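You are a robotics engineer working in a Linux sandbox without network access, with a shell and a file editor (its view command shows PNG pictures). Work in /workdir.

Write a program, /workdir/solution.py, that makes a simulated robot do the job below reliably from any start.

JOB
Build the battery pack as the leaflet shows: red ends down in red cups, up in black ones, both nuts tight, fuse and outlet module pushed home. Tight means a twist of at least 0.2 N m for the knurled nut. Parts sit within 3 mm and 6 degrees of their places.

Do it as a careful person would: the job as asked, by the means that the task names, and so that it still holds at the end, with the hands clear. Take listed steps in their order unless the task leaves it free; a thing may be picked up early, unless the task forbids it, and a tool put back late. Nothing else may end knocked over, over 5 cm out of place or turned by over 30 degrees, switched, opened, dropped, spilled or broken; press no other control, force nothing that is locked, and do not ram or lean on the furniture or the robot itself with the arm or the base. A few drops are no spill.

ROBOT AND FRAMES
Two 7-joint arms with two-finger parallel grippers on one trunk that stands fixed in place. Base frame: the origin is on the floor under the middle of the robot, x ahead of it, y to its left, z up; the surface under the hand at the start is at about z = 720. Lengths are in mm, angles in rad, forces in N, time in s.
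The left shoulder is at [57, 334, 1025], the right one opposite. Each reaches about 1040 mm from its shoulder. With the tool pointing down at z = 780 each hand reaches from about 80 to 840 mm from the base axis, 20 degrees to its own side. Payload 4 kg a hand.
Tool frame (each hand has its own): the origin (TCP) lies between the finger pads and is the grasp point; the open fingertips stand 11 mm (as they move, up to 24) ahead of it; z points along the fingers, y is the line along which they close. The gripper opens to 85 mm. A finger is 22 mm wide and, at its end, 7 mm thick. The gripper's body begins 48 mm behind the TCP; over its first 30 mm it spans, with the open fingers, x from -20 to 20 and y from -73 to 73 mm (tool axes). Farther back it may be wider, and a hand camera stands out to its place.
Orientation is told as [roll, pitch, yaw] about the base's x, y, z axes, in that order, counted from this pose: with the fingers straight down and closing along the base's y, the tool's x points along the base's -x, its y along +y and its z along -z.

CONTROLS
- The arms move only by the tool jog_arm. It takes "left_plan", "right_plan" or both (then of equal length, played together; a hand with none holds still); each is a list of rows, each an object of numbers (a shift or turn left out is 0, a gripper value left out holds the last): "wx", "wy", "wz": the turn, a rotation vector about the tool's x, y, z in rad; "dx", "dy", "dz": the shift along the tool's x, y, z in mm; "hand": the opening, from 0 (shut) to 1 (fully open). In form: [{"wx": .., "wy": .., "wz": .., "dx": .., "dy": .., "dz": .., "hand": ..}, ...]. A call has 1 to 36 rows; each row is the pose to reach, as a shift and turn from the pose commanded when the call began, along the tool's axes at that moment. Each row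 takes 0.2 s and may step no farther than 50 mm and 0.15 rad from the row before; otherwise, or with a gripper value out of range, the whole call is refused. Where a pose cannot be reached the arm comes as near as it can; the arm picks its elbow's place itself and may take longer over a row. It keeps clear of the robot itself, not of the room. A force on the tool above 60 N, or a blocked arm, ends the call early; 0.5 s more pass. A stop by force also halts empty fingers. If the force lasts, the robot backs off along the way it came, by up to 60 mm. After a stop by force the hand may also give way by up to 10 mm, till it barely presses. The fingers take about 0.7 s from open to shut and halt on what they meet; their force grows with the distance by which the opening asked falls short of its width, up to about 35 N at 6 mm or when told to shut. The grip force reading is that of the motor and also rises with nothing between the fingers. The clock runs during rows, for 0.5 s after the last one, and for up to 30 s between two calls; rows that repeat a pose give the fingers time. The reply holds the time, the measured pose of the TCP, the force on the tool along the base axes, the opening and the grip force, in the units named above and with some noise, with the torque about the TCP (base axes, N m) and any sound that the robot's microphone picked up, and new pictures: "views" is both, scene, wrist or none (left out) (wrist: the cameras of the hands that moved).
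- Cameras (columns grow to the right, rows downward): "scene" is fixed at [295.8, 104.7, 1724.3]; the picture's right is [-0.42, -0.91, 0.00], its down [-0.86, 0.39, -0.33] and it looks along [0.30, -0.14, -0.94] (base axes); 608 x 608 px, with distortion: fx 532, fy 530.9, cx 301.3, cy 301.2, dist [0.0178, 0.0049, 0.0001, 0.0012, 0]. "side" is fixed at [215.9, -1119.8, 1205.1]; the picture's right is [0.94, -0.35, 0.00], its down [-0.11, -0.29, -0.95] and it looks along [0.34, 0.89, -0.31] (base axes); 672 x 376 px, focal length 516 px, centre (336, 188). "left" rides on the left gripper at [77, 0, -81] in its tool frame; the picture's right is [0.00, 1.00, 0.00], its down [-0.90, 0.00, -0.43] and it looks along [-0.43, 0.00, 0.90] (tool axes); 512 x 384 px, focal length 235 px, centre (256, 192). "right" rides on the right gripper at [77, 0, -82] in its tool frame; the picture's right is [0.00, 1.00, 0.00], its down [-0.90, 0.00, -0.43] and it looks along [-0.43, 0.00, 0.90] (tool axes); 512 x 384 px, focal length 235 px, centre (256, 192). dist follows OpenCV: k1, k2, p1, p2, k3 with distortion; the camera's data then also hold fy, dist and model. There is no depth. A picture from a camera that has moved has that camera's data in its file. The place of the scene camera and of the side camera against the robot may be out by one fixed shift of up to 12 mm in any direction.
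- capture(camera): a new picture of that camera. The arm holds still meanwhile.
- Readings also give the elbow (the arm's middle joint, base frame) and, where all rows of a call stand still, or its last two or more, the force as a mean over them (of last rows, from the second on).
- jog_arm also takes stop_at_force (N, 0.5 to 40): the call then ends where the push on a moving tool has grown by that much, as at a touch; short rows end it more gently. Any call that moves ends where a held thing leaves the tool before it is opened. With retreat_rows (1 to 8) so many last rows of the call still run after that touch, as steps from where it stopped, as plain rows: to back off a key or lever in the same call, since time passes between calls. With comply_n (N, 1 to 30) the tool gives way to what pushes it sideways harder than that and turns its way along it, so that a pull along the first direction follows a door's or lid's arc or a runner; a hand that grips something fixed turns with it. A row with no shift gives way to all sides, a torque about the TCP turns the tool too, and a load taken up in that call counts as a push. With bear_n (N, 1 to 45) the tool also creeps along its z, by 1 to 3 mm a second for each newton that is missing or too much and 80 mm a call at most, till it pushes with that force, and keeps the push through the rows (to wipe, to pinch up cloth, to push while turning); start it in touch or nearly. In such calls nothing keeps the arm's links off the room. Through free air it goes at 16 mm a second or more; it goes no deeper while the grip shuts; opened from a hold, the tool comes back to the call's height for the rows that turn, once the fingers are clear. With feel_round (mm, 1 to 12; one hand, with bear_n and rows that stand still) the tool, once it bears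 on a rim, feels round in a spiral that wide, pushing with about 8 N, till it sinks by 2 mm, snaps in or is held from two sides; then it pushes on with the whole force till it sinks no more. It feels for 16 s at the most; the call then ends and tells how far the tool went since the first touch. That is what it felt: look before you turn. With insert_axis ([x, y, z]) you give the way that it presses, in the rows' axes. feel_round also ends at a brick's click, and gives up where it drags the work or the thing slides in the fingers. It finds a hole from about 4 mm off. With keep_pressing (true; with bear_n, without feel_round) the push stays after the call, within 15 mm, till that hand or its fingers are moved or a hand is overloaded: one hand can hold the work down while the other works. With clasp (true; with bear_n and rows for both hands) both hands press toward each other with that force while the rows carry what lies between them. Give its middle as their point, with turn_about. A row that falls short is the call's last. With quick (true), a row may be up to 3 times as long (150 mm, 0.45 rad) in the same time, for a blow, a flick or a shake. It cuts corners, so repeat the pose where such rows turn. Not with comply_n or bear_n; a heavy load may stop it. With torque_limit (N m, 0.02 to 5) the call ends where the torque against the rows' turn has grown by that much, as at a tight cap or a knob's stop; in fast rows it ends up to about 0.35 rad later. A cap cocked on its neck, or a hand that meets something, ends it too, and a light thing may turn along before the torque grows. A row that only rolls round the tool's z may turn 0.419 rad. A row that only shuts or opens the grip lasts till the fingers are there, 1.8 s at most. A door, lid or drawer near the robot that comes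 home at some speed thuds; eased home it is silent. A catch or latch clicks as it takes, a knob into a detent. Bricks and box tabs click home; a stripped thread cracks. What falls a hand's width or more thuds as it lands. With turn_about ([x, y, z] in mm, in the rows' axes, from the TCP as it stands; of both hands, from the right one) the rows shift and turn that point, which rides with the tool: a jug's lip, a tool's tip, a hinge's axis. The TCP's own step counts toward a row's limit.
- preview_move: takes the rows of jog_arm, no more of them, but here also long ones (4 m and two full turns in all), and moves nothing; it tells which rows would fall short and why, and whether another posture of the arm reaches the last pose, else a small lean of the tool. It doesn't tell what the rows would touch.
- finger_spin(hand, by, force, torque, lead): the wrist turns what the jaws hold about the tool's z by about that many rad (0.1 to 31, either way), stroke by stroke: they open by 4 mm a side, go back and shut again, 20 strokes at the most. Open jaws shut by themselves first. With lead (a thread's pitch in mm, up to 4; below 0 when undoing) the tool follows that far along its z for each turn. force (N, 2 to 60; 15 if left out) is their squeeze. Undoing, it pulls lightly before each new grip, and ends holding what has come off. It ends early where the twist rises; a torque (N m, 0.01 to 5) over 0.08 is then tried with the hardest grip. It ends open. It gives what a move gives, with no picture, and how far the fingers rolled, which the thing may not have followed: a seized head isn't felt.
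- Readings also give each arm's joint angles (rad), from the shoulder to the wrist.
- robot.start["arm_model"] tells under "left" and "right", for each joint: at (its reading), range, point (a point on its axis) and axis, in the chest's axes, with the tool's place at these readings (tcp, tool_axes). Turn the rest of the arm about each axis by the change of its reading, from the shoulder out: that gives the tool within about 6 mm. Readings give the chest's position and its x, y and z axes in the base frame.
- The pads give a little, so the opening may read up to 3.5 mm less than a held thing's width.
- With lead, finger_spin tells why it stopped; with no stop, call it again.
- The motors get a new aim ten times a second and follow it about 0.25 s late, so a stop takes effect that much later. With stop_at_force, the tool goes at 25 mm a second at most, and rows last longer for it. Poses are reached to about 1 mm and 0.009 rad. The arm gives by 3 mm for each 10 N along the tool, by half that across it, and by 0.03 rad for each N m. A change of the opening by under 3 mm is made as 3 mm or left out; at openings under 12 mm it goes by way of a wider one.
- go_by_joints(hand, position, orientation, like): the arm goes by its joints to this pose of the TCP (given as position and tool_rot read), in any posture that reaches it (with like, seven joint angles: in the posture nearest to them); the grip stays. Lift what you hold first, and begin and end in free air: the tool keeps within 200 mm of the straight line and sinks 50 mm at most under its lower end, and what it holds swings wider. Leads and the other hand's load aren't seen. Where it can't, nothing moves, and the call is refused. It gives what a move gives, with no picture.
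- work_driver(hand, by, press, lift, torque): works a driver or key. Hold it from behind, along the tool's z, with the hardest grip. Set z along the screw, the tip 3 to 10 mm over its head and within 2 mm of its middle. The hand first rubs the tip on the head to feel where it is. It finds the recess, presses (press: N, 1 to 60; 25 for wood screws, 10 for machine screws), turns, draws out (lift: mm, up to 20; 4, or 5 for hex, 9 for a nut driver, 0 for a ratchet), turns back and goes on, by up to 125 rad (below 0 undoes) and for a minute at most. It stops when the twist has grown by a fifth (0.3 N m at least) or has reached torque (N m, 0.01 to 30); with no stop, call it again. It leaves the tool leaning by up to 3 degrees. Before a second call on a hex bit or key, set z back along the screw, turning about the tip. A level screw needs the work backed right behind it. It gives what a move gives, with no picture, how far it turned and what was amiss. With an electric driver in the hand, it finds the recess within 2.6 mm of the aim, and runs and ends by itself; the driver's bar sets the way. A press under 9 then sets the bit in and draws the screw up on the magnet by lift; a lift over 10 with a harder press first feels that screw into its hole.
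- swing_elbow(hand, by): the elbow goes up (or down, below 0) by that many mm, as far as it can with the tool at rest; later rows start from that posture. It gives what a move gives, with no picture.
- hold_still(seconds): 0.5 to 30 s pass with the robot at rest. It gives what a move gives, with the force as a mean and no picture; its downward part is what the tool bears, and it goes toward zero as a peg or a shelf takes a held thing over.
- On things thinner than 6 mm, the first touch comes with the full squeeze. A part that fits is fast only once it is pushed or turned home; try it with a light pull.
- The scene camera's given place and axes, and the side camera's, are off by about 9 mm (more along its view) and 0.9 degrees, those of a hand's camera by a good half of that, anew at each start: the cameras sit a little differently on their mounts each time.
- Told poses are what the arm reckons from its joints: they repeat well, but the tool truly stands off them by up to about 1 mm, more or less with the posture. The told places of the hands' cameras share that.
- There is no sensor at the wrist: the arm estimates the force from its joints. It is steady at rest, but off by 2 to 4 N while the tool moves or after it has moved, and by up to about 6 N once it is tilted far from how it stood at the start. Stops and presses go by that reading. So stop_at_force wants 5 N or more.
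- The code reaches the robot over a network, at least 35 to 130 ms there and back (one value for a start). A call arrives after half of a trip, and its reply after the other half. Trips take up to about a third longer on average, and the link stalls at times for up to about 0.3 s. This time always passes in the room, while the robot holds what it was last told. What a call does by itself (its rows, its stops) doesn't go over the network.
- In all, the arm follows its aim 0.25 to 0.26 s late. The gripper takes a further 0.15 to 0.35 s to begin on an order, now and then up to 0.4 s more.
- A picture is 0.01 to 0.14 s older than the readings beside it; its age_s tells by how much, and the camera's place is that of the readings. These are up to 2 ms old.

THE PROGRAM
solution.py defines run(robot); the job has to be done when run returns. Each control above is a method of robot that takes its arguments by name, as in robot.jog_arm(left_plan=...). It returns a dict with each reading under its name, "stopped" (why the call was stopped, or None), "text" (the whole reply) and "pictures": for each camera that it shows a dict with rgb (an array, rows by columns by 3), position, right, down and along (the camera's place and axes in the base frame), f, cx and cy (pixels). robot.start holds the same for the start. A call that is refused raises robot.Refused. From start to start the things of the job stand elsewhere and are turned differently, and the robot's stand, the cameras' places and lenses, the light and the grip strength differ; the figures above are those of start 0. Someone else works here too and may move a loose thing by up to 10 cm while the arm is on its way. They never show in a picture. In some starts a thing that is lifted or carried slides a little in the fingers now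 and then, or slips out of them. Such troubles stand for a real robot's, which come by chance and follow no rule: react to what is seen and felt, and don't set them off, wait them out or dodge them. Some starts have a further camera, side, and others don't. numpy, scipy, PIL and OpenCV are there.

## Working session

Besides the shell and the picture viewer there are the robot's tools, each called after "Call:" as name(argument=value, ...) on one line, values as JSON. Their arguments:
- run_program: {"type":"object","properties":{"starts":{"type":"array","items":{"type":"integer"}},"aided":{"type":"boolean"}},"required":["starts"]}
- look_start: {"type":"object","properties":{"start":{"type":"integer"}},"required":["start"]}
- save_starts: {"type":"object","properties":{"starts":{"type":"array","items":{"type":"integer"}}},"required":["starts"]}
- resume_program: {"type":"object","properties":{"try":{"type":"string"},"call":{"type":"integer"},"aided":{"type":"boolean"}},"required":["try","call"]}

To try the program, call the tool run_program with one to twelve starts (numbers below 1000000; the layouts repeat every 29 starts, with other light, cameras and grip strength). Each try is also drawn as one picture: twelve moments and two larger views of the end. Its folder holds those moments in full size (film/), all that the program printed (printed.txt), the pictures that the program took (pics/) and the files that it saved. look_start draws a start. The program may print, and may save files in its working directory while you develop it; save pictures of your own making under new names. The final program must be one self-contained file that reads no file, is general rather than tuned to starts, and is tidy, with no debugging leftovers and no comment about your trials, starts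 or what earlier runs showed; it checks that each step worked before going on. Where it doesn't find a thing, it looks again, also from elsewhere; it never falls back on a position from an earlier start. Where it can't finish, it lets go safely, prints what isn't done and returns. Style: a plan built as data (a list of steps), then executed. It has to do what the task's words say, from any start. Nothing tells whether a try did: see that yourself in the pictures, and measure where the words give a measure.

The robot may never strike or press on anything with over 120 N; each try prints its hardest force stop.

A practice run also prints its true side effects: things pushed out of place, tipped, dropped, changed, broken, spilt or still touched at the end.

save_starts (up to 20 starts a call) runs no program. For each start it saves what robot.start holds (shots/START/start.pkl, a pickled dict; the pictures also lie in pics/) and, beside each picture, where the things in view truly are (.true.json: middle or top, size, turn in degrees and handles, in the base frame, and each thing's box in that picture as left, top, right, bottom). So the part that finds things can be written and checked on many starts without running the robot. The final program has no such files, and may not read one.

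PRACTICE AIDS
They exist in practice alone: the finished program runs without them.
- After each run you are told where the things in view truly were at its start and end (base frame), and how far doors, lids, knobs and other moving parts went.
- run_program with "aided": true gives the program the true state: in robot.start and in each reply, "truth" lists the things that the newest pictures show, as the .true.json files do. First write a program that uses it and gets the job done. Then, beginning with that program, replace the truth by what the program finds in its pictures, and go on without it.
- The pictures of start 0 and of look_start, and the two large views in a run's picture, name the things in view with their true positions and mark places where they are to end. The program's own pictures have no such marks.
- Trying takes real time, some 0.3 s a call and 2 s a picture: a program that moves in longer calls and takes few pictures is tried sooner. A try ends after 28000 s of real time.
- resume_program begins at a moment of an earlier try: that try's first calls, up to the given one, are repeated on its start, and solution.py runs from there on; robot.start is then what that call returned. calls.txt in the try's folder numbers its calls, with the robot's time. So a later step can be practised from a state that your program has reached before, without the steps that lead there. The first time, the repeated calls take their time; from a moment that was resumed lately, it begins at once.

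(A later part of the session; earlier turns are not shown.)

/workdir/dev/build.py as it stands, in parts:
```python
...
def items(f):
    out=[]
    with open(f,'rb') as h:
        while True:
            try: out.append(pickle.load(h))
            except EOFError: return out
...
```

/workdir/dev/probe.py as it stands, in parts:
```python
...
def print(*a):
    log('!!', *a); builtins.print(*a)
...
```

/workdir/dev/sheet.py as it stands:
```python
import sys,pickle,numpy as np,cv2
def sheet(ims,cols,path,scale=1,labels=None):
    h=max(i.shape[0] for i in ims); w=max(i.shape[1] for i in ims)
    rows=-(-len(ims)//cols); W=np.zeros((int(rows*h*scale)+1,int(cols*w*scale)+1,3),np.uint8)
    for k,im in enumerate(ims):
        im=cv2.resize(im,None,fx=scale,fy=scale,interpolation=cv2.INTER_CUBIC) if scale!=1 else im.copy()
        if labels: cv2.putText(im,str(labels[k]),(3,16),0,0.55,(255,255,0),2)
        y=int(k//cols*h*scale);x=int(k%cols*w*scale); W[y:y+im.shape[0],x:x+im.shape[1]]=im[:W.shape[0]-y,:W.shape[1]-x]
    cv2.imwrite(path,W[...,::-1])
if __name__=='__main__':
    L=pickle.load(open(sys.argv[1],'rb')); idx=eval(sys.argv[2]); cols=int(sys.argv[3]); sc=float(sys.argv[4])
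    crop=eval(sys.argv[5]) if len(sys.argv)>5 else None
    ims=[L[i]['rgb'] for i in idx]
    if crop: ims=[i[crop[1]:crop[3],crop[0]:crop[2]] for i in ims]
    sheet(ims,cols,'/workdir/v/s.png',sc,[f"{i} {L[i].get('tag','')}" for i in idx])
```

Call:
run_program(starts=[0,3,4,13])

```text
start 0: the program ran to its end; ended at 139 s after 110 calls; force stops 0; side effects: none; picture: runs/009_start0/film.png
truly, at the start (base frame, mm): lithium cell middle [638.0, 276.0, 764.0], turned 136.0 degrees; lithium cell middle [821.0, 348.0, 764.0], turned -117.0 degrees; lithium cell middle [576.0, 271.0, 764.0], turned -151.0 degrees; lithium cell middle [624.0, 120.0, 764.0], turned -120.0 degrees; lithium cell middle [499.0, 244.0, 764.0], turned 104.0 degrees; lithium cell middle [566.0, 393.0, 729.0], turned -179.0 degrees; lithium cell middle [806.0, 218.0, 764.0], turned -4.0 degrees; lithium cell middle [799.0, 10.0, 764.0], turned 70.0 degrees; spacer sleeve middle [625.0, 207.0, 760.0], turned -143.0 degrees; spacer sleeve middle [760.0, 234.0, 760.0], turned -135.0 degrees; cell holder middle [550.0, 90.0, 750.0], turned -90.0 degrees; red link middle [770.0, -200.0, 737.0], turned -90.0 degrees; blue link middle [750.0, -327.0, 737.0], turned 114.0 degrees; black link middle [603.0, -222.0, 737.0], turned 171.0 degrees; protection board middle [670.0, -300.0, 752.0], turned -90.0 degrees; knurled nut middle [550.0, -70.0, 739.0], turned -90.0 degrees
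truly, at the end (base frame, mm): lithium cell middle [738.0, -27.0, 773.0], turned -99.0 degrees; lithium cell middle [821.0, 348.0, 764.0], turned -117.0 degrees; lithium cell middle [576.0, 271.0, 764.0], turned -151.0 degrees; lithium cell middle [624.0, 120.0, 764.0], turned -120.0 degrees; lithium cell middle [702.0, 0.0, 773.0], turned 149.0 degrees; lithium cell middle [566.0, 393.0, 729.0], turned -179.0 degrees; lithium cell middle [806.0, 218.0, 764.0], turned -4.0 degrees; lithium cell middle [738.0, 0.0, 773.0], turned 129.0 degrees; spacer sleeve middle [625.0, 207.0, 760.0], turned -143.0 degrees; spacer sleeve middle [760.0, 234.0, 760.0], turned -135.0 degrees; cell holder middle [550.0, 90.0, 750.0], turned -90.0 degrees; red link middle [770.0, -200.0, 737.0], turned -90.0 degrees; blue link middle [750.0, -327.0, 737.0], turned 114.0 degrees; black link middle [603.0, -222.0, 737.0], turned 171.0 degrees; protection board middle [670.0, -300.0, 752.0], turned -90.0 degrees; knurled nut middle [550.0, -70.0, 739.0], turned -90.0 degrees
END t139 calls 110

start 3: the program ran to its end; ended at 244 s after 87 calls; force stops 0; side effects: bp sleeve is still touched; picture: runs/009_start3/film.png
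truly, at the start (base frame, mm): lithium cell middle [656.0, 180.0, 764.0], turned -65.0 degrees; lithium cell middle [864.0, 73.0, 729.0], turned 89.0 degrees; lithium cell middle [637.0, 144.0, 764.0], turned 5.0 degrees; lithium cell middle [637.0, -46.0, 764.0], turned -92.0 degrees; lithium cell middle [630.0, 58.0, 764.0], turned -161.0 degrees; lithium cell middle [741.0, 195.0, 764.0], turned -122.0 degrees; lithium cell middle [556.0, 251.0, 764.0], turned -39.0 degrees; lithium cell middle [845.0, -205.0, 752.0], turned 54.0 degrees; spacer sleeve middle [744.0, 62.0, 760.0], turned -58.0 degrees; spacer sleeve middle [615.0, 94.0, 760.0], turned 140.0 degrees; cell holder middle [550.0, -10.0, 750.0], turned -90.0 degrees; red link middle [718.0, -271.0, 737.0], turned 75.0 degrees; blue link middle [751.0, -371.0, 737.0], turned 79.0 degrees; black link middle [770.0, -440.0, 737.0], turned -90.0 degrees; protection board middle [670.0, -400.0, 752.0], turned -90.0 degrees; knurled nut middle [821.0, -314.0, 739.0], turned -10.0 degrees
truly, at the end (base frame, mm): lithium cell middle [656.0, 180.0, 764.0], turned -65.0 degrees; lithium cell middle [864.0, 73.0, 729.0], turned 89.0 degrees; lithium cell middle [638.0, 144.0, 764.0], turned 5.0 degrees; lithium cell middle [637.0, -46.0, 764.0], turned -92.0 degrees; lithium cell middle [630.0, 58.0, 764.0], turned -161.0 degrees; lithium cell middle [742.0, 195.0, 764.0], turned -122.0 degrees; lithium cell middle [557.0, 251.0, 764.0], turned -39.0 degrees; lithium cell middle [845.0, -205.0, 752.0], turned 54.0 degrees; spacer sleeve middle [691.0, -34.0, 768.0], turned -66.0 degrees; spacer sleeve middle [616.0, 94.0, 759.0], turned 140.0 degrees; cell holder middle [551.0, -10.0, 750.0], turned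 -90.0 degrees; red link middle [718.0, -271.0, 737.0], turned 74.0 degrees; blue link middle [751.0, -371.0, 737.0], turned 79.0 degrees; black link middle [770.0, -440.0, 737.0], turned -90.0 degrees; protection board middle [671.0, -400.0, 752.0], turned -90.0 degrees; knurled nut middle [821.0, -314.0, 739.0], turned -10.0 degrees
sleeve 1: the sleeve does not go down
sleeve 1: the sleeve does not go down
sleeve 1: the sleeve does not go down
Not done: sleeve 1; sleeve 2; holder; red link
END t244 calls 87

start 4: the program ran to its end; ended at 92 s after 49 calls; force stops 0; side effects: none; picture: runs/009_start4/film.png
truly, at the start (base frame, mm): lithium cell middle [629.0, 290.0, 764.0], turned 81.0 degrees; lithium cell middle [503.0, 188.0, 764.0], turned -132.0 degrees; lithium cell middle [809.0, 122.0, 764.0], turned 0.0 degrees; lithium cell middle [614.0, -92.0, 764.0], turned 45.0 degrees; lithium cell middle [866.0, 239.0, 729.0], turned -87.0 degrees; lithium cell middle [580.0, 209.0, 764.0], turned -87.0 degrees; lithium cell middle [651.0, 179.0, 764.0], turned -133.0 degrees; lithium cell middle [824.0, -4.0, 764.0], turned -18.0 degrees; spacer sleeve middle [497.0, 128.0, 760.0], turned 66.0 degrees; spacer sleeve middle [643.0, 112.0, 760.0], turned -68.0 degrees; cell holder middle [550.0, 40.0, 750.0], turned -90.0 degrees; red link middle [736.0, -227.0, 737.0], turned -152.0 degrees; blue link middle [770.0, -320.0, 737.0], turned -90.0 degrees; black link middle [770.0, -390.0, 737.0], turned -90.0 degrees; protection board middle [670.0, -350.0, 752.0], turned -90.0 degrees; knurled nut middle [564.0, -223.0, 739.0], turned -2.0 degrees
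truly, at the end (base frame, mm): lithium cell middle [629.0, 290.0, 764.0], turned 81.0 degrees; lithium cell middle [503.0, 188.0, 764.0], turned -132.0 degrees; lithium cell middle [809.0, 122.0, 764.0], turned 0.0 degrees; lithium cell middle [614.0, -92.0, 764.0], turned 45.0 degrees; lithium cell middle [866.0, 239.0, 729.0], turned -87.0 degrees; lithium cell middle [580.0, 209.0, 764.0], turned -87.0 degrees; lithium cell middle [651.0, 179.0, 764.0], turned -133.0 degrees; lithium cell middle [824.0, -4.0, 764.0], turned -18.0 degrees; spacer sleeve middle [497.0, 128.0, 760.0], turned 66.0 degrees; spacer sleeve middle [643.0, 112.0, 760.0], turned -68.0 degrees; cell holder middle [550.0, 40.0, 750.0], turned -90.0 degrees; red link middle [736.0, -228.0, 737.0], turned -152.0 degrees; blue link middle [770.0, -320.0, 737.0], turned -90.0 degrees; black link middle [770.0, -390.0, 737.0], turned -90.0 degrees; protection board middle [670.0, -350.0, 752.0], turned -90.0 degrees; knurled nut middle [564.0, -223.0, 739.0], turned -2.0 degrees
END t92 calls 49

start 13: the program ran to its end; ended at 102 s after 57 calls; force stops 0; side effects: none; picture: runs/009_start13/film.png
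truly, at the start (base frame, mm): lithium cell middle [741.0, 205.0, 764.0], turned -135.0 degrees; lithium cell middle [640.0, 385.0, 764.0], turned 58.0 degrees; lithium cell middle [806.0, 359.0, 764.0], turned -36.0 degrees; lithium cell middle [638.0, 147.0, 764.0], turned 141.0 degrees; lithium cell middle [577.0, 256.0, 764.0], turned -91.0 degrees; lithium cell middle [866.0, 311.0, 729.0], turned 88.0 degrees; lithium cell middle [729.0, 397.0, 764.0], turned 144.0 degrees; lithium cell middle [871.0, -25.0, 752.0], turned 23.0 degrees; spacer sleeve middle [532.0, 263.0, 760.0], turned 90.0 degrees; spacer sleeve middle [651.0, 282.0, 760.0], turned 113.0 degrees; cell holder middle [550.0, 140.0, 750.0], turned -90.0 degrees; red link middle [770.0, -150.0, 737.0], turned -90.0 degrees; blue link middle [770.0, -220.0, 737.0], turned -90.0 degrees; black link middle [770.0, -290.0, 737.0], turned -90.0 degrees; protection board middle [670.0, -250.0, 752.0], turned -90.0 degrees; knurled nut middle [550.0, -20.0, 739.0], turned -90.0 degrees
truly, at the end (base frame, mm): lithium cell middle [741.0, 205.0, 764.0], turned -135.0 degrees; lithium cell middle [640.0, 385.0, 764.0], turned 58.0 degrees; lithium cell middle [806.0, 359.0, 764.0], turned -36.0 degrees; lithium cell middle [638.0, 147.0, 764.0], turned 141.0 degrees; lithium cell middle [577.0, 256.0, 764.0], turned -91.0 degrees; lithium cell middle [866.0, 311.0, 729.0], turned 88.0 degrees; lithium cell middle [729.0, 397.0, 764.0], turned 144.0 degrees; lithium cell middle [871.0, -25.0, 752.0], turned 23.0 degrees; spacer sleeve middle [532.0, 263.0, 760.0], turned 90.0 degrees; spacer sleeve middle [651.0, 282.0, 760.0], turned 113.0 degrees; cell holder middle [550.0, 140.0, 750.0], turned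 -90.0 degrees; red link middle [770.0, -150.0, 737.0], turned -90.0 degrees; blue link middle [770.0, -220.0, 737.0], turned -90.0 degrees; black link middle [770.0, -290.0, 737.0], turned -90.0 degrees; protection board middle [670.0, -251.0, 752.0], turned -90.0 degrees; knurled nut middle [550.0, -20.0, 739.0], turned -90.0 degrees
outlet module: the part slipped out of the fingers
e: the part slipped out of the fingers

During handling of the above exception, another exception occurred:

Traceback (most recent call last):
  File "solution.py", line 2008, in run
    try: experiment(s, robot)
         ~~~~~~~~~~^^^^^^^^^^
  File "solution.py", line 2035, in experiment
    _run(robot)
    ~~~~^^^^^^^
  File "solution.py", line 1879, in run
    if not builder.carry_out(step):
           ~~~~~~~~~~~~~~~~~^^^^^^
  File "solution.py", line 1846, in carry_out
    self.recover()
    ~~~~~~~~~~~~^^
  File "solution.py", line 1833, in recover
    self.body.play({arm: [arm.within_reach(shift(z=z) @ arm.target) for z in (8, 25, 50)]})
    ~~~~~~~~~~~~~~^^^^^^^^^^^^^^^^^^^^^^^^^^^^^^^^^^^^^^^^^^^^^^^^^^^^^^^^^^^^^^^^^^^^^^^^^
  File "solution.py", line 1312, in play
    raise Trouble("the part slipped out of the fingers")
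<run_path>.Trouble: the part slipped out of the fingers

END t102 calls 57
```

```bash
cd /workdir; cut -c1-330 runs/009_start0/log.txt
```

```text
start 0 True
STEP cell 1, red end up t0 call 0
   #2 t3.9 jog_arm {'quick': True} L [554.6 279.3 948.4] r16 e[-0.1  0.5 -0.6]/0.16 F[-0.8  1.6  0.2] o85.3 q7 2.6 sw 36 R [ 551.2 -189.9  976.7] r16 e[-0.4  0.5 -0.4]/0.33 F[ 0.5  0.  -0.3] o85.3 q7 -0.6 sw 9
   #3 t6.5 jog_arm {'quick': True} L [554.6 279.3 948.4] r10 e[-0.1  0.5 -0.6]/0.16 F[-0.1  1.3  1.6] o85.3 q7 2.6 sw 36 R [ 585.3 -174.   941.5] r10 e[ 0.3  0.4 -0.1]/0.45 F[-1.5 -0.1  1. ] o85.3 q7 -2.6 sw 31
   #7 t10.8 jog_arm {'quick': True} L [572.6 153.5 944.6] r16 e[ 0.2  0.4 -0.3]/0.41 F[1.6 2.6 0.7] o85.3 q7 -0.6 sw 9 R [ 568.  -300.9  946. ] r16 e[ 0.8 -0.4  0.5]/0.53 F[-1.6  1.6  0. ] o85.3 q7 0.7 sw 14
   #8 t13.6 jog_arm {'quick': True} L [583.4  74.1 942.2] r10 e[-0.  -0.3 -0.3]/0.18 F[0.2 2.4 1. ] o85.3 q7 -2.5 sw 61 R [ 556.6 -379.4  948.2] r10 e[0.6 0.  0.2]/0.33 F[-0.7  0.7  1.3] o85.3 q7 2.5 sw 62
   #11 t16.5 swing_elbow {'hand': 'left', 'by': 300} L [583.4  74.1 942.8]  F[-1.3  1.4  0.6] o85.3
      stopped: None | text: left hand out of reach, approached as far as the arm can: row 1 | keys []
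   #12 t19.1 swing_elbow {'hand': 'right', 'by': 300} R [ 556.  -379.4  948.4]  F[-0.6  0.4  0.4] o85.3
      stopped: None | text: right hand out of reach, approached as far as the arm can: row 1 | keys []
   #14 t22.9 jog_arm {'quick': True} L [710.9  74.6 955.7] r14 e[-0.1 -0.2 -0.6]/0.17 F[-0.4  2.6  0.3] o85.3 q7 -0.2 sw 20 R [ 727.3 -389.8  955. ] r14 e[0.6 0.8 0.2]/0.13 F[0.9 1.4 1.3] o85.3 q7 0.3 sw 9
   #18 t25.3 jog_arm {'quick': True} L [728.2 289.2 955.7] r4 e[ 0.8 -2.  -0.6]/0.40 F[0.1 2.1 2.1] o85.3 q7 -0.3 sw 14 R [ 709.  -174.4  954.2] r4 e[-1.   0.2 -0.6]/0.07 F[0.6 1.6 0.3] o85.3 q7 0.5 sw 4
   #22 t28.1 jog_arm {'quick': True} L [556.8 201.4 958.5] r6 e[-0.3  0.2  0.2]/0.39 F[ 1.2  1.5 -0.4] o85.3 q7 -0.6 sw 9 R [ 690.2 -176.3  947.8] r6 e[-0.4 -0.3 -0.2]/0.30 F[-0.4  1.   0.1] o85.3 q7 1.3 sw 4
   #26 t30.8 jog_arm {'quick': True} L [691.2  75.9 950.1] r8 e[0.  1.2 1.1]/0.29 F[ 0.5  0.6 -0.2] o85.3 q7 1.1 sw 39 R [ 556.2 -300.5  957. ] r8 e[-0.   0.1  0.1]/0.30 F[0.4 1.6 0. ] o85.3 q7 0.1 sw 7
STOCK missing [] hold[550  91 751] boar[ 669 -300  751] base[719 -40 788] red [ 769 -200  737] blac[ 602 -222  737] blue[ 749 -327  737] cell[638 277 765] cell[822 349 765] cell[576 272 765] cell[624 121 765] cell[799  10 765] cell[806 218 765] cell[567 394 729]/90 fuse[ 812 -253  740]/90 cell[499 245 765] nut[ 562 -143  740] sl
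 MOVE fetch right cost 1.4 [793.5   8.7 801.7] z [ 0.36  0.1  -0.93] y [ 0.26 -0.97 -0.  ] 18.0 1.7s
   #30 t50.7 jog_arm {'quick': True} L [449.7 470.4 979.7] r8 e[-0.3  0.4 -0.3]/0.29 F[-1.   1.3  2.1] o85.3 q7 0.5 sw 14 R [792.6   9.4 838.3] r8 e[-0.9  0.7 -1.2]/0.29 F[1.  0.9 1.2] o38.4 q7 -0.1 sw 13
   v13 follow cell merit 0.64 moved [-1.45 -0.56  0.  ] 0.52 err [-0.01 -0.    0.05]
   #32 t52.9 jog_arm {'stop_at_force': 10} R [791.6   7.5 800.7] r6 e[-0.4 -0.5 -1.1]/0.29 F[-0.6  0.7  2.5] o38.4
   #33 t54.1 jog_arm  R [791.4   7.6 800.5] r1 e[-0.6 -0.4 -1.3]/0.29 F[0.3 0.9 1.4] o18.3
 MOVE seat right cost 0.3 [734.4  -4.8 809.5] z [ 0.19  0.33 -0.93] y [ 0.86 -0.5  -0.  ] None 0.0s
   #35 t56.4 jog_arm {'quick': True} R [734.   -5.5 873.9] r8 e[-0.4 -0.7 -0. ]/0.23 F[0.2 0.2 0.4] o18.3 q7 0.6 sw 23
   v14 load cell merit 0.54 off [ 1.75  0.06  0.02 -0.01  3.44 -0.  ] SLID
   v14 follow base merit 0.73 moved [-0.97 -0.76 -1.15] 1.34 err [ 0.02  0.04 -0.01]
 MOVE seat right cost 0.3 [733.5  -5.5 807.7] z [ 0.1   0.29 -0.95] y [ 0.97 -0.26  0.02] None 0.0s
   #38 t57.9 jog_arm {'quick': True} R [734.4  -5.8 836.9] r3 e[ 0.9 -0.3  1.6]/0.50 F[-1.4  0.3  0.5] o18.1 q7 0.9 sw 27
   v15 load cell merit 0.43 off [ 0.13 -0.06  0.04  0.08 -0.06  0.04] 
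   v15 follow base merit 0.73 moved [0.19 0.25 2.67] 0.58 err [-0.02 -0.02  0.02]
   #40 t59.2 jog_arm  R [733.6  -6.4 826.7] r3 e[-0.8 -0.6 -0.6]/0.20 F[-0.5  1.6  0.7] o18.1
   v16 load cell merit 0.42 off [ 0.16  0.    0.05  0.09 -0.06  0.05] 
   v16 follow base merit 0.74 moved [-0.47 -0.19 -2.66] 0.10 err [ 0.02  0.01 -0.02]
   miss 2.08 [-0.95 -1.84 18.82 -0.05 -0.14 -0.14]
   #42 t60.5 jog_arm  R [734.5  -3.8 823.7] r3 e[ 0.7  2.1 -0.8]/0.50 F[0.3 0.2 1.4] o18.1
   v17 load cell merit 0.41 off [ 0.27  0.11  0.08  0.05 -0.1   0.03] 
   v17 follow base merit 0.75 moved [0.07 0.04 0.1 ] 0.30 err [-0.   -0.01  0.  ]
   miss 1.29 [-0.    1.23 15.87 -0.   -0.01  0.33]
   #44 t61.8 jog_arm  R [735.   -5.1 824.9] r3 e[0.9 1.  0.2]/0.18 F[-0.1 -0.3  1. ] o18.1
   v18 load cell merit 0.40 off [ 0.13 -0.04  0.04  0.11 -0.01  0.07] 
   v18 follow base merit 0.76 moved [-0.19 -0.04  0.22] 0.58 err [-0.   -0.01  0.  ]
   miss 0.13 [-0.6  -0.12 17.09  0.02 -0.54 -0.11]
   #46 t63.7 jog_arm {'stop_at_force': 7.0} R [734.9  -5.1 823.6] r10 e[ 0.   1.  17.7]/0.53 F[-1.4  0.7  1.6] o18.1
      stopped: stopped in row 6 (right hand): the force on the tool changed by as much as was asked; the commanded pose now lies on the row's line, as far along as the tool got | text: right joints allow a turn about the tool's z of: [4.189, -2.269] / stopped in row 6 (right hand): the force on the tool changed by as much as was
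   #47 t70.3 jog_arm {'bear_n': 8, 'feel_round': 3, 'insert_axis': [-0.31, -0.0, 0.95]} R [735.   -1.2 810.6] r1 e[  0.1   3.9 -13. ]/0.88 F[-0.3  0.5  2.3] o18.1
      stopped: stopped in row 1 (right hand): it sank and bears again, or is held from two sides; the commanded pose is now the measured one | text: right joints allow a turn about the tool's z of: [4.189, -2.269] / the right tool went since the first touch: [0.1, 3.9, -13.1] / stopped in row 1 (right hand): it sank and bears ag
   #48 t71.6 jog_arm {'stop_at_force': 7.0} R [736.3  -3.2 810.4] r4 e[1.4 2.9 4.5]/0.97 F[1.  3.7 6.4] o18.1
   #49 t73.2 jog_arm  R [736.3  -3.3 810.4] r1 e[ 0.  -0.1  0. ]/0.11 F[1.  1.3 2.1] o32.1
   #50 t74.3 jog_arm  R [734.7  -5.2 847.4] r3 e[-1.6 -2.  -5. ]/0.88 F[-1.4  0.2 -0.4] o32.1
   v19 follow base merit 0.67 moved [ 0.22 -0.6  -1.08] 0.69 err [ 0.02  0.01 -0.01]
STEP cell 2, red end up t74 call 51
 MOVE fetch left cost 0.7 [497.3 245.2 802.7] z [ 0.1  -0.03 -0.99] y [-0.26 -0.97 -0.  ] 18.0 1.2s
   #53 t78.1 jog_arm {'quick': True} L [497.5 245.4 837.8] r5 e[0.2 0.2 0.3]/0.04 F[-1.6  0.7  1. ] o38.4 q7 -0.3 sw 14
   v20 follow cell merit 0.66 moved [0.91 0.48 0.  ] 0.14 err [-0.03  0.02  0.04]
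   #55 t81.2 jog_arm {'stop_at_force': 10} L [499.3 244.9 802.7] r5 e[ 1.  -0.8 -0.1]/0.11 F[-0.6  2.1  1.2] o38.4
   #56 t82.5 jog_arm  L [498.2 245.2 802.9] r1 e[-0.1 -0.5  0.1]/0.11 F[-0.4  1.2  0.3] o18.3
 MOVE seat left cost 0.4 [698.8  -0.4 809.4] z [ 0.09  0.04 -0.99] y [ 0.5  -0.87  0.01] None 0.0s
   #58 t86.3 jog_arm {'quick': True} L [698.5  -1.6 842.3] r11 e[-0.3 -1.2  1.4]/0.12 F[ 0.9  1.4 -0.6] o18.3 q7 -1.1 sw 12 R [ 451.  -472.4  979.1] r11 e[ 1.  -2.4 -0.9]/0.32 F[-1.2  0.  -0.1] o32.1 q7 0.6 sw 5
   v21 load cell merit 0.54 off [ 0.12  0.15  0.06 -0.26 -0.02 -0.05] 
   v21 follow base merit 0.68 moved [1.35 2.01 1.84] 0.37 err [-0.05  0.02  0.02]
   #60 t87.7 jog_arm  L [699.8   0.9 828.8] r3 e[-0.1 -0.2  0.4]/0.36 F[0.2 1.  1.5] o18.3
   v22 load cell merit 0.48 off [ 0.07  0.06  0.05 -0.15 -0.2  -0.03] 
   v22 follow base merit 0.70 moved [-0.2   0.17 -0.74] 0.20 err [ 0.    0.01 -0.01]
   miss 1.91 [-0.72  1.6  18.29  0.18 -0.18 -0.2 ]
   #62 t89.2 jog_arm  L [700.8  -0.7 827.1] r3 e[ 1.  -2.  -0.4]/0.34 F[2.3 0.6 3.3] o18.3
   v23 load cell merit 0.49 off [ 0.1   0.09  0.05 -0.19 -0.08 -0.04] 
   v23 follow base merit 0.69 moved [ 0.29 -0.1   0.15] 0.07 err [-0.01 -0.    0.  ]
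   miss 0.19 [ 0.14 -0.04 16.32  0.11  0.22  0.1 ]
   #64 t91.9 jog_arm {'stop_at_force': 7.0} L [700.6  -0.7 811.8] r10 e[ 0.4 -2.   2.9]/0.31 F[-1.7  2.8  5. ] o18.3
   #65 t93.5 jog_arm  L [700.5  -0.7 811.8] r1 e[-0.1  0.   0. ]/0.00 F[-0.9  2.2  1.3] o32.1
   #66 t94.7 jog_arm  L [700.5   0.  850.9] r3 e[-0.1  0.7 -2.9]/0.00 F[0.1 0.7 0.9] o32.1
   v24 follow base merit 0.69 moved [-0.21 -0.03 -0.3 ] 0.05 err [ 0.01  0.   -0.  ]
STEP cell 3, red end down t95 call 67
 MOVE fetch left cost 2.9 [638.1 276.8 802.8] z [-0. -0. -1.] y [ 0.03 -1.   -0.  ] 18.0 1.0s
   #69 t98.5 jog_arm {'quick': True} L [638.6 277.3 835.9] r9 e[ 0.5  0.5 -1.1]/0.19 F[-1.2  0.4  1.2] o37.9 q7 -0.3 sw 15
   v25 follow cell merit 0.71 moved [0.39 0.98 0.  ] 5.26 err [-0.01  0.02 -0.04]
   #71 t100.6 jog_arm {'stop_at_force': 10} L [639.  277.2 801.5] r5 e[ 0.5 -0.6 -1.3]/0.26 F[-0.8  0.2  1.7] o37.9
   #72 t101.9 jog_arm  L [639.  277.  801.9] r1 e[ 0.5 -0.8 -0.9]/0.17 F[-0.6 -0.2  2. ] o18.3
 MOVE pass left cost 2.9 [518.6 -62.7 903.2] z [ 0.04 -0.99 -0.09] y [ 0.91 -0.    0.41] 18.0 0.0s
   #74 t105.5 jog_arm {'quick': True} L [518.7 -62.4 902.4] r14 e[ 0.1  0.4 -0.8]/0.29 F[-2.1  2.1 -0.6] o18.3 q7 -0.2 sw 71 R [ 518.8 -208.5  904.9] r14 e[ 1.4 -0.8 -0.9]/0.24 F[ 1.3  0.1 -0.9] o34.9 q7 -0.0 sw 17
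   v26 load cell merit 0.61 off [-0.09  0.22 -0.02 -0.23  0.12  0.  ] 
   #76 t106.6 jog_arm  R [ 519.5 -160.2  899.6] r2 e[ 0.9 -0.  -0. ]/0.28 F[ 1.2 -0.1 -1.3] o34.9
   #77 t108.1 jog_arm {'stop_at_force': 10} R [ 519.9 -136.3  897.5] r4 e[ 0.3 -0.   0.1]/0.29 F[ 2.4  0.1 -1.2] o34.9
   #78 t109.2 jog_arm  R [ 519.8 -136.7  897.5] r1 e[ 0.2 -0.4  0.1]/0.27 F[ 1.4 -0.3 -2.7] o18.3
   #79 t110.4 jog_arm  L [518.6 -62.8 902.3] r1 e[-0.  -0.2 -0.6]/0.08 F[-2.1  2.1 -1.9] o30.0
   #80 t111.7 jog_arm  L [515.8   7.2 908.3] r3 e[ 0.   0.2 -1.3]/0.16 F[-2.8  2.  -2.7] o30.0
   v27 load cell merit 0.34 off [ 0.07  0.38  0.03 -0.09  0.02 -0.03] 
 MOVE seat right cost 0.3 [736.2 -27.8 810.9] z [ 0.05  0.2  -0.98] y [ 0.97 -0.26  0.  ] None 0.0s
   #82 t114.8 swing_elbow {'hand': 'left', 'by': 300} L [515.2   6.6 908.4]  F[-2.7  1.7 -1.9] o30.0
      stopped: None | text: left hand out of reach, approached as far as the arm can: row 1 | keys []
   #84 t118.6 jog_arm {'quick': True} L [450.5 470.4 978.7] r15 e[ 0.5  0.4 -1.3]/0.40 F[-0.8  1.9  0.8] o30.0 q7 0.8 sw 6 R [737.  -28.3 890.5] r15 e[ 0.8 -0.4  0.5]/0.28 F[ 0.  -0.2 -0.3] o18.3 q7 0.9 sw 11
   v28 load cell merit 0.27 off [ 6.16 -0.1   9.86  0.04  8.31  0.  ] SLID
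   v28 follow base merit 0.61 moved [-0.81 -1.48 -0.74] 0.23 err [ 0.04  0.01 -0.  ]
 MOVE seat right cost 0.5 [731.2 -32.  819.9] z [ 0.05  0.04 -1.  ] y [ 0.71 -0.71  0.  ] None 0.0s
   #87 t120.7 jog_arm {'quick': True} R [731.7 -32.  899.3] r5 e[0.5 0.1 0.2]/0.15 F[-0.3  0.8  0.1] o18.3 q7 0.4 sw 6
   v29 load cell merit 0.34 off [ -7.57   0.12   6.9   -0.04 -13.52  -0.01] SLID
   v29 follow base merit 0.64 moved [-0.54 -0.39 -0.4 ] 0.25 err [ 0.01 -0.   -0.  ]
 MOVE seat right cost 0.1 [730.9 -30.1 827.6] z [ 0.26  0.15 -0.96] y [ 0.5  -0.87  0.  ] None 0.0s
   #90 t122.6 jog_arm {'quick': True} R [730.7 -30.2 907.3] r4 e[-0.2 -0.1  0.5]/0.16 F[ 0.1  0.9 -0.4] o18.3 q7 0.1 sw 1
   v30 load cell merit 0.34 off [-2.9  -0.    9.82  0.07  9.97  0.02] SLID
   v30 follow base merit 0.65 moved [-0.69  0.53 -1.36] 0.13 err [ 0.02  0.02 -0.01]
 MOVE seat right cost 0.3 [733.9 -26.6 836.9] z [ 0.12  0.03 -0.99] y [ 0.26 -0.97  0.01] None 0.0s
   #93 t124.6 jog_arm {'quick': True} R [734.4 -26.6 915.3] r4 e[ 0.5  0.  -0.8]/0.29 F[0.5 0.2 1.2] o18.3 q7 -0.2 sw 1
   v31 load cell merit 0.46 off [  0.68   0.06   9.4   -0.03 -12.03  -0.01] SLID
   v31 follow base merit 0.61 moved [0.36 0.06 2.02] 0.23 err [-0.01 -0.    0.02]
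 MOVE seat right cost 0.2 [728.4 -30.9 846.8] z [ 0.29  0.16 -0.94] y [ 0.5  -0.87  0.  ] None 0.0s
   #96 t126.6 jog_arm {'quick': True} R [728.9 -31.1 926.8] r4 e[ 0.5 -0.2  0.7]/0.23 F[0.  0.3 1.4] o18.3 q7 0.2 sw 1
   v32 load cell merit 0.40 off [-0.09  0.04 -0.02  0.04 -0.22  0.03] 
   v32 follow base merit 0.61 moved [-0.06  0.1  -1.75] 0.18 err [ 0.01  0.01 -0.02]
   #98 t128.3 jog_arm  R [728.  -30.4 862.2] r5 e[-0.3 -0.1  0.4]/0.20 F[0.3 1.1 0.7] o18.3
   v33 load cell merit 0.48 off [-0.12  0.16 -0.02 -0.02 -0.42 -0.01] 
   v33 follow base merit 0.61 moved [ 0.1  -0.4   0.63] 0.11 err [-0.   -0.01  0.01]
   miss 1.93 [-1.25 -0.98 16.33 -0.11  0.13  0.24]
   #100 t129.7 jog_arm  R [729.7 -29.5 862.2] r3 e[ 1.3  1.2 -0.3]/0.21 F[-1.   1.4 -0.1] o18.3
   v34 load cell merit 0.51 off [-0.12  0.04 -0.02  0.01 -0.43  0.01] 
   v34 follow base merit 0.62 moved [ 0.04  0.35 -0.1 ] 0.05 err [-0.    0.01 -0.  ]
   miss 0.31 [ 0.26 -0.02 16.23 -0.13  0.19  0.22]
   #102 t131.0 jog_arm  R [728.9 -28.9 862. ] r3 e[ 0.5  1.6 -0.4]/0.39 F[0.4 1.2 1.5] o18.3
   v35 load cell merit 0.48 off [-0.08  0.11 -0.02 -0.04 -0.35 -0.02] 
   v35 follow base merit 0.60 moved [ 0.11 -0.03  0.04] 0.07 err [-0. -0.  0.]
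   miss 0.79 [-0.55  0.33 16.32 -0.15  0.11 -0.32]
   #104 t132.3 jog_arm  R [729.6 -29.9 862.5] r3 e[1.1 0.6 0.1]/0.45 F[0.1 0.9 0.9] o18.3
   v36 load cell merit 0.51 off [-0.12  0.06 -0.02 -0.02 -0.34 -0.01] 
   v36 follow base merit 0.62 moved [-0.23 -0.18 -0.2 ] 0.06 err [ 0.01 -0.   -0.  ]
   miss 0.35 [ 0.07 -0.47 17.08  0.28 -0.13  0.19]
   #106 t133.7 jog_arm  R [729.8 -29.2 863.2] r3 e[1.4 1.6 1. ]/0.37 F[-0.5  0.   2.2] o18.3
   #107 t136.2 jog_arm {'stop_at_force': 7.0} R [729.7 -30.3 843.5] r10 e[1.3 0.5 0.1]/0.33 F[0.9 2.1 0. ] o18.3
   #108 t137.4 jog_arm  R [729.7 -30.1 843.8] r1 e[1.3 0.7 0.4]/0.18 F[0.8 1.9 0.5] o32.1
   #109 t138.7 jog_arm  R [729.2 -30.2 885.5] r3 e[0.8 0.6 0.1]/0.24 F[-0.4 -0.1  1.8] o32.1
   v37 follow base merit 0.66 moved [0.3  0.08 0.8 ] 0.08 err [-0.01 -0.    0.01]
END t139 calls 110
```

```bash
cd /workdir; cat > dev/gs.py <<'E'
import sys,cv2,numpy as np
from sheet import sheet
run=sys.argv[1]; ks=eval(sys.argv[2]); cols=int(sys.argv[3]); sc=float(sys.argv[4]); crop=eval(sys.argv[5]) if len(sys.argv)>5 else (0,0,1024,768)
d=run if run.startswith('/') else '/workdir/runs/'+run
sheet([cv2.imread(f'{d}/g{k:03d}.jpg')[crop[1]:crop[3],crop[0]:crop[2],::-1] for k in ks],cols,'/workdir/v/s.png',sc,ks)
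E
cd dev; python gs.py 009_start0 "(13,14,16,26,27,28)" 3 1 "(262,200,762,768)"; python - <<'E'
from lib import *
from build import items
for v in items('/workdir/runs/009_start0/views.pkl')[12:24]: print(v['k'],v['arm'],v['tool'][:3,3],v['pic']['position'],v['pic']['right'],v['pic'].get('age_s'))
E
```

```text
13 right [791.35   8.06 838.4 ] [831.7  19.4 943.3] [ 0.26 -0.97  0.  ] 0.089
14 right [733.42  -6.76 874.05] [753.9  29.1 979.2] [ 0.87 -0.5  -0.  ] 0.101
15 right [733.72  -7.08 837.08] [743.5  40.  939.3] [ 0.96 -0.26  0.02] 0.108
16 right [732.84  -7.76 826.53] [743.7  39.2 928.7] [ 0.96 -0.26  0.01] 0.106
17 right [734.08  -4.91 823.72] [745.3  41.7 926. ] [ 0.97 -0.25  0.  ] 0.113
18 right [734.28  -6.26 825.04] [745.9  40.3 927.3] [ 0.96 -0.26  0.  ] 0.111
19 right [734.29  -6.53 847.4 ] [747.   40.1 949.5] [ 0.97 -0.26 -0.01] 0.093
20 left [497.69 247.43 838.04] [563.  229.1 926.5] [-0.26 -0.97  0.  ] 0.107
21 left [697.78   0.56 842.48] [756.7  34.3 930.9] [ 0.5  -0.87  0.01] 0.115
22 left [699.11   2.94 829.03] [757.8  35.9 917.9] [ 0.5  -0.87  0.  ] 0.109
23 left [700.32   1.3  827.2 ] [759.7  34.8 915.4] [ 0.5  -0.86  0.  ] 0.096
24 left [700.12   1.74 851.33] [758.8  35.5 939.9] [ 0.5  -0.86  0.01] 0.109
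```

View /workdir/v/s.png

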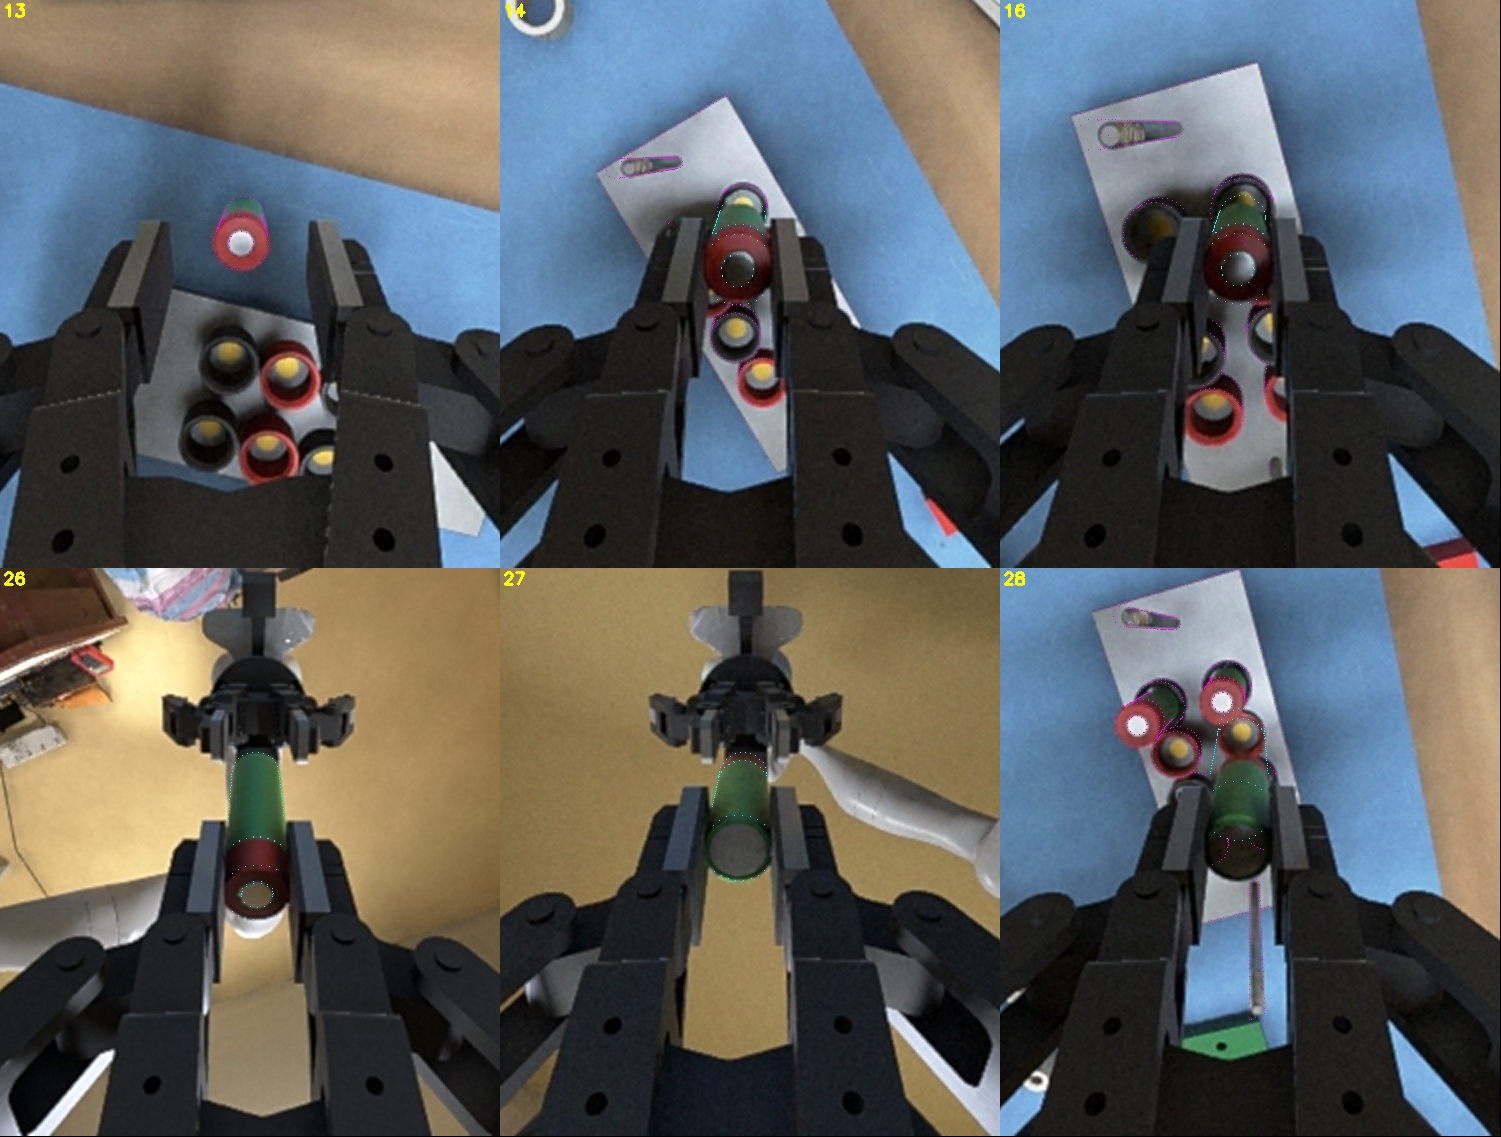

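```bash
cd /workdir; wc -l src/*.py dev/*.py; ls runs
```

```text
   240 src/10_geometry.py
   182 src/20_shapes.py
   296 src/30_vision.py
   127 src/35_search.py
   208 src/40_scene.py
    61 src/45_relief.py
   285 src/50_arms.py
   218 src/60_routes.py
   232 src/70_work.py
    32 src/90_plan.py
  1881 dev/all.py
    45 dev/base.py
    22 dev/build.py
    52 dev/cal.py
    27 dev/e1.py
    22 dev/e2.py
    39 dev/e3.py
    15 dev/e4.py
    51 dev/e5.py
    92 dev/fake.py
     5 dev/gs.py
    25 dev/kin.py
    53 dev/kin2.py
    35 dev/lib.py
    19 dev/m1.py
    44 dev/m2.py
    17 dev/m3.py
    25 dev/m4.py
    96 dev/meas.py
    41 dev/mock.py
   137 dev/probe.py
    15 dev/sheet.py
    24 dev/sift.py
    20 dev/t1.py
    41 dev/t10.py
     8 dev/t11.py
    10 dev/t12.py
     6 dev/t13.py
     6 dev/t14.py
     7 dev/t15.py
    15 dev/t2.py
    17 dev/t3.py
    28 dev/t4.py
    18 dev/t5.py
    43 dev/t6.py
    13 dev/t7.py
    12 dev/t8.py
    17 dev/t9.py
    16 dev/x1.py
  4940 total
003_start0
004_start1
004_start10
004_start21
004_start6
005_start1
005_start2
005_start21
006_start0
006_start1
006_start13
006_start14
006_start16
006_start17
006_start2
006_start21
006_start3
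006_start4
006_start8
006_start9
007_start0
008_start0
008_start13
008_start3
008_start4
009_start0
009_start13
009_start3
009_start4
```

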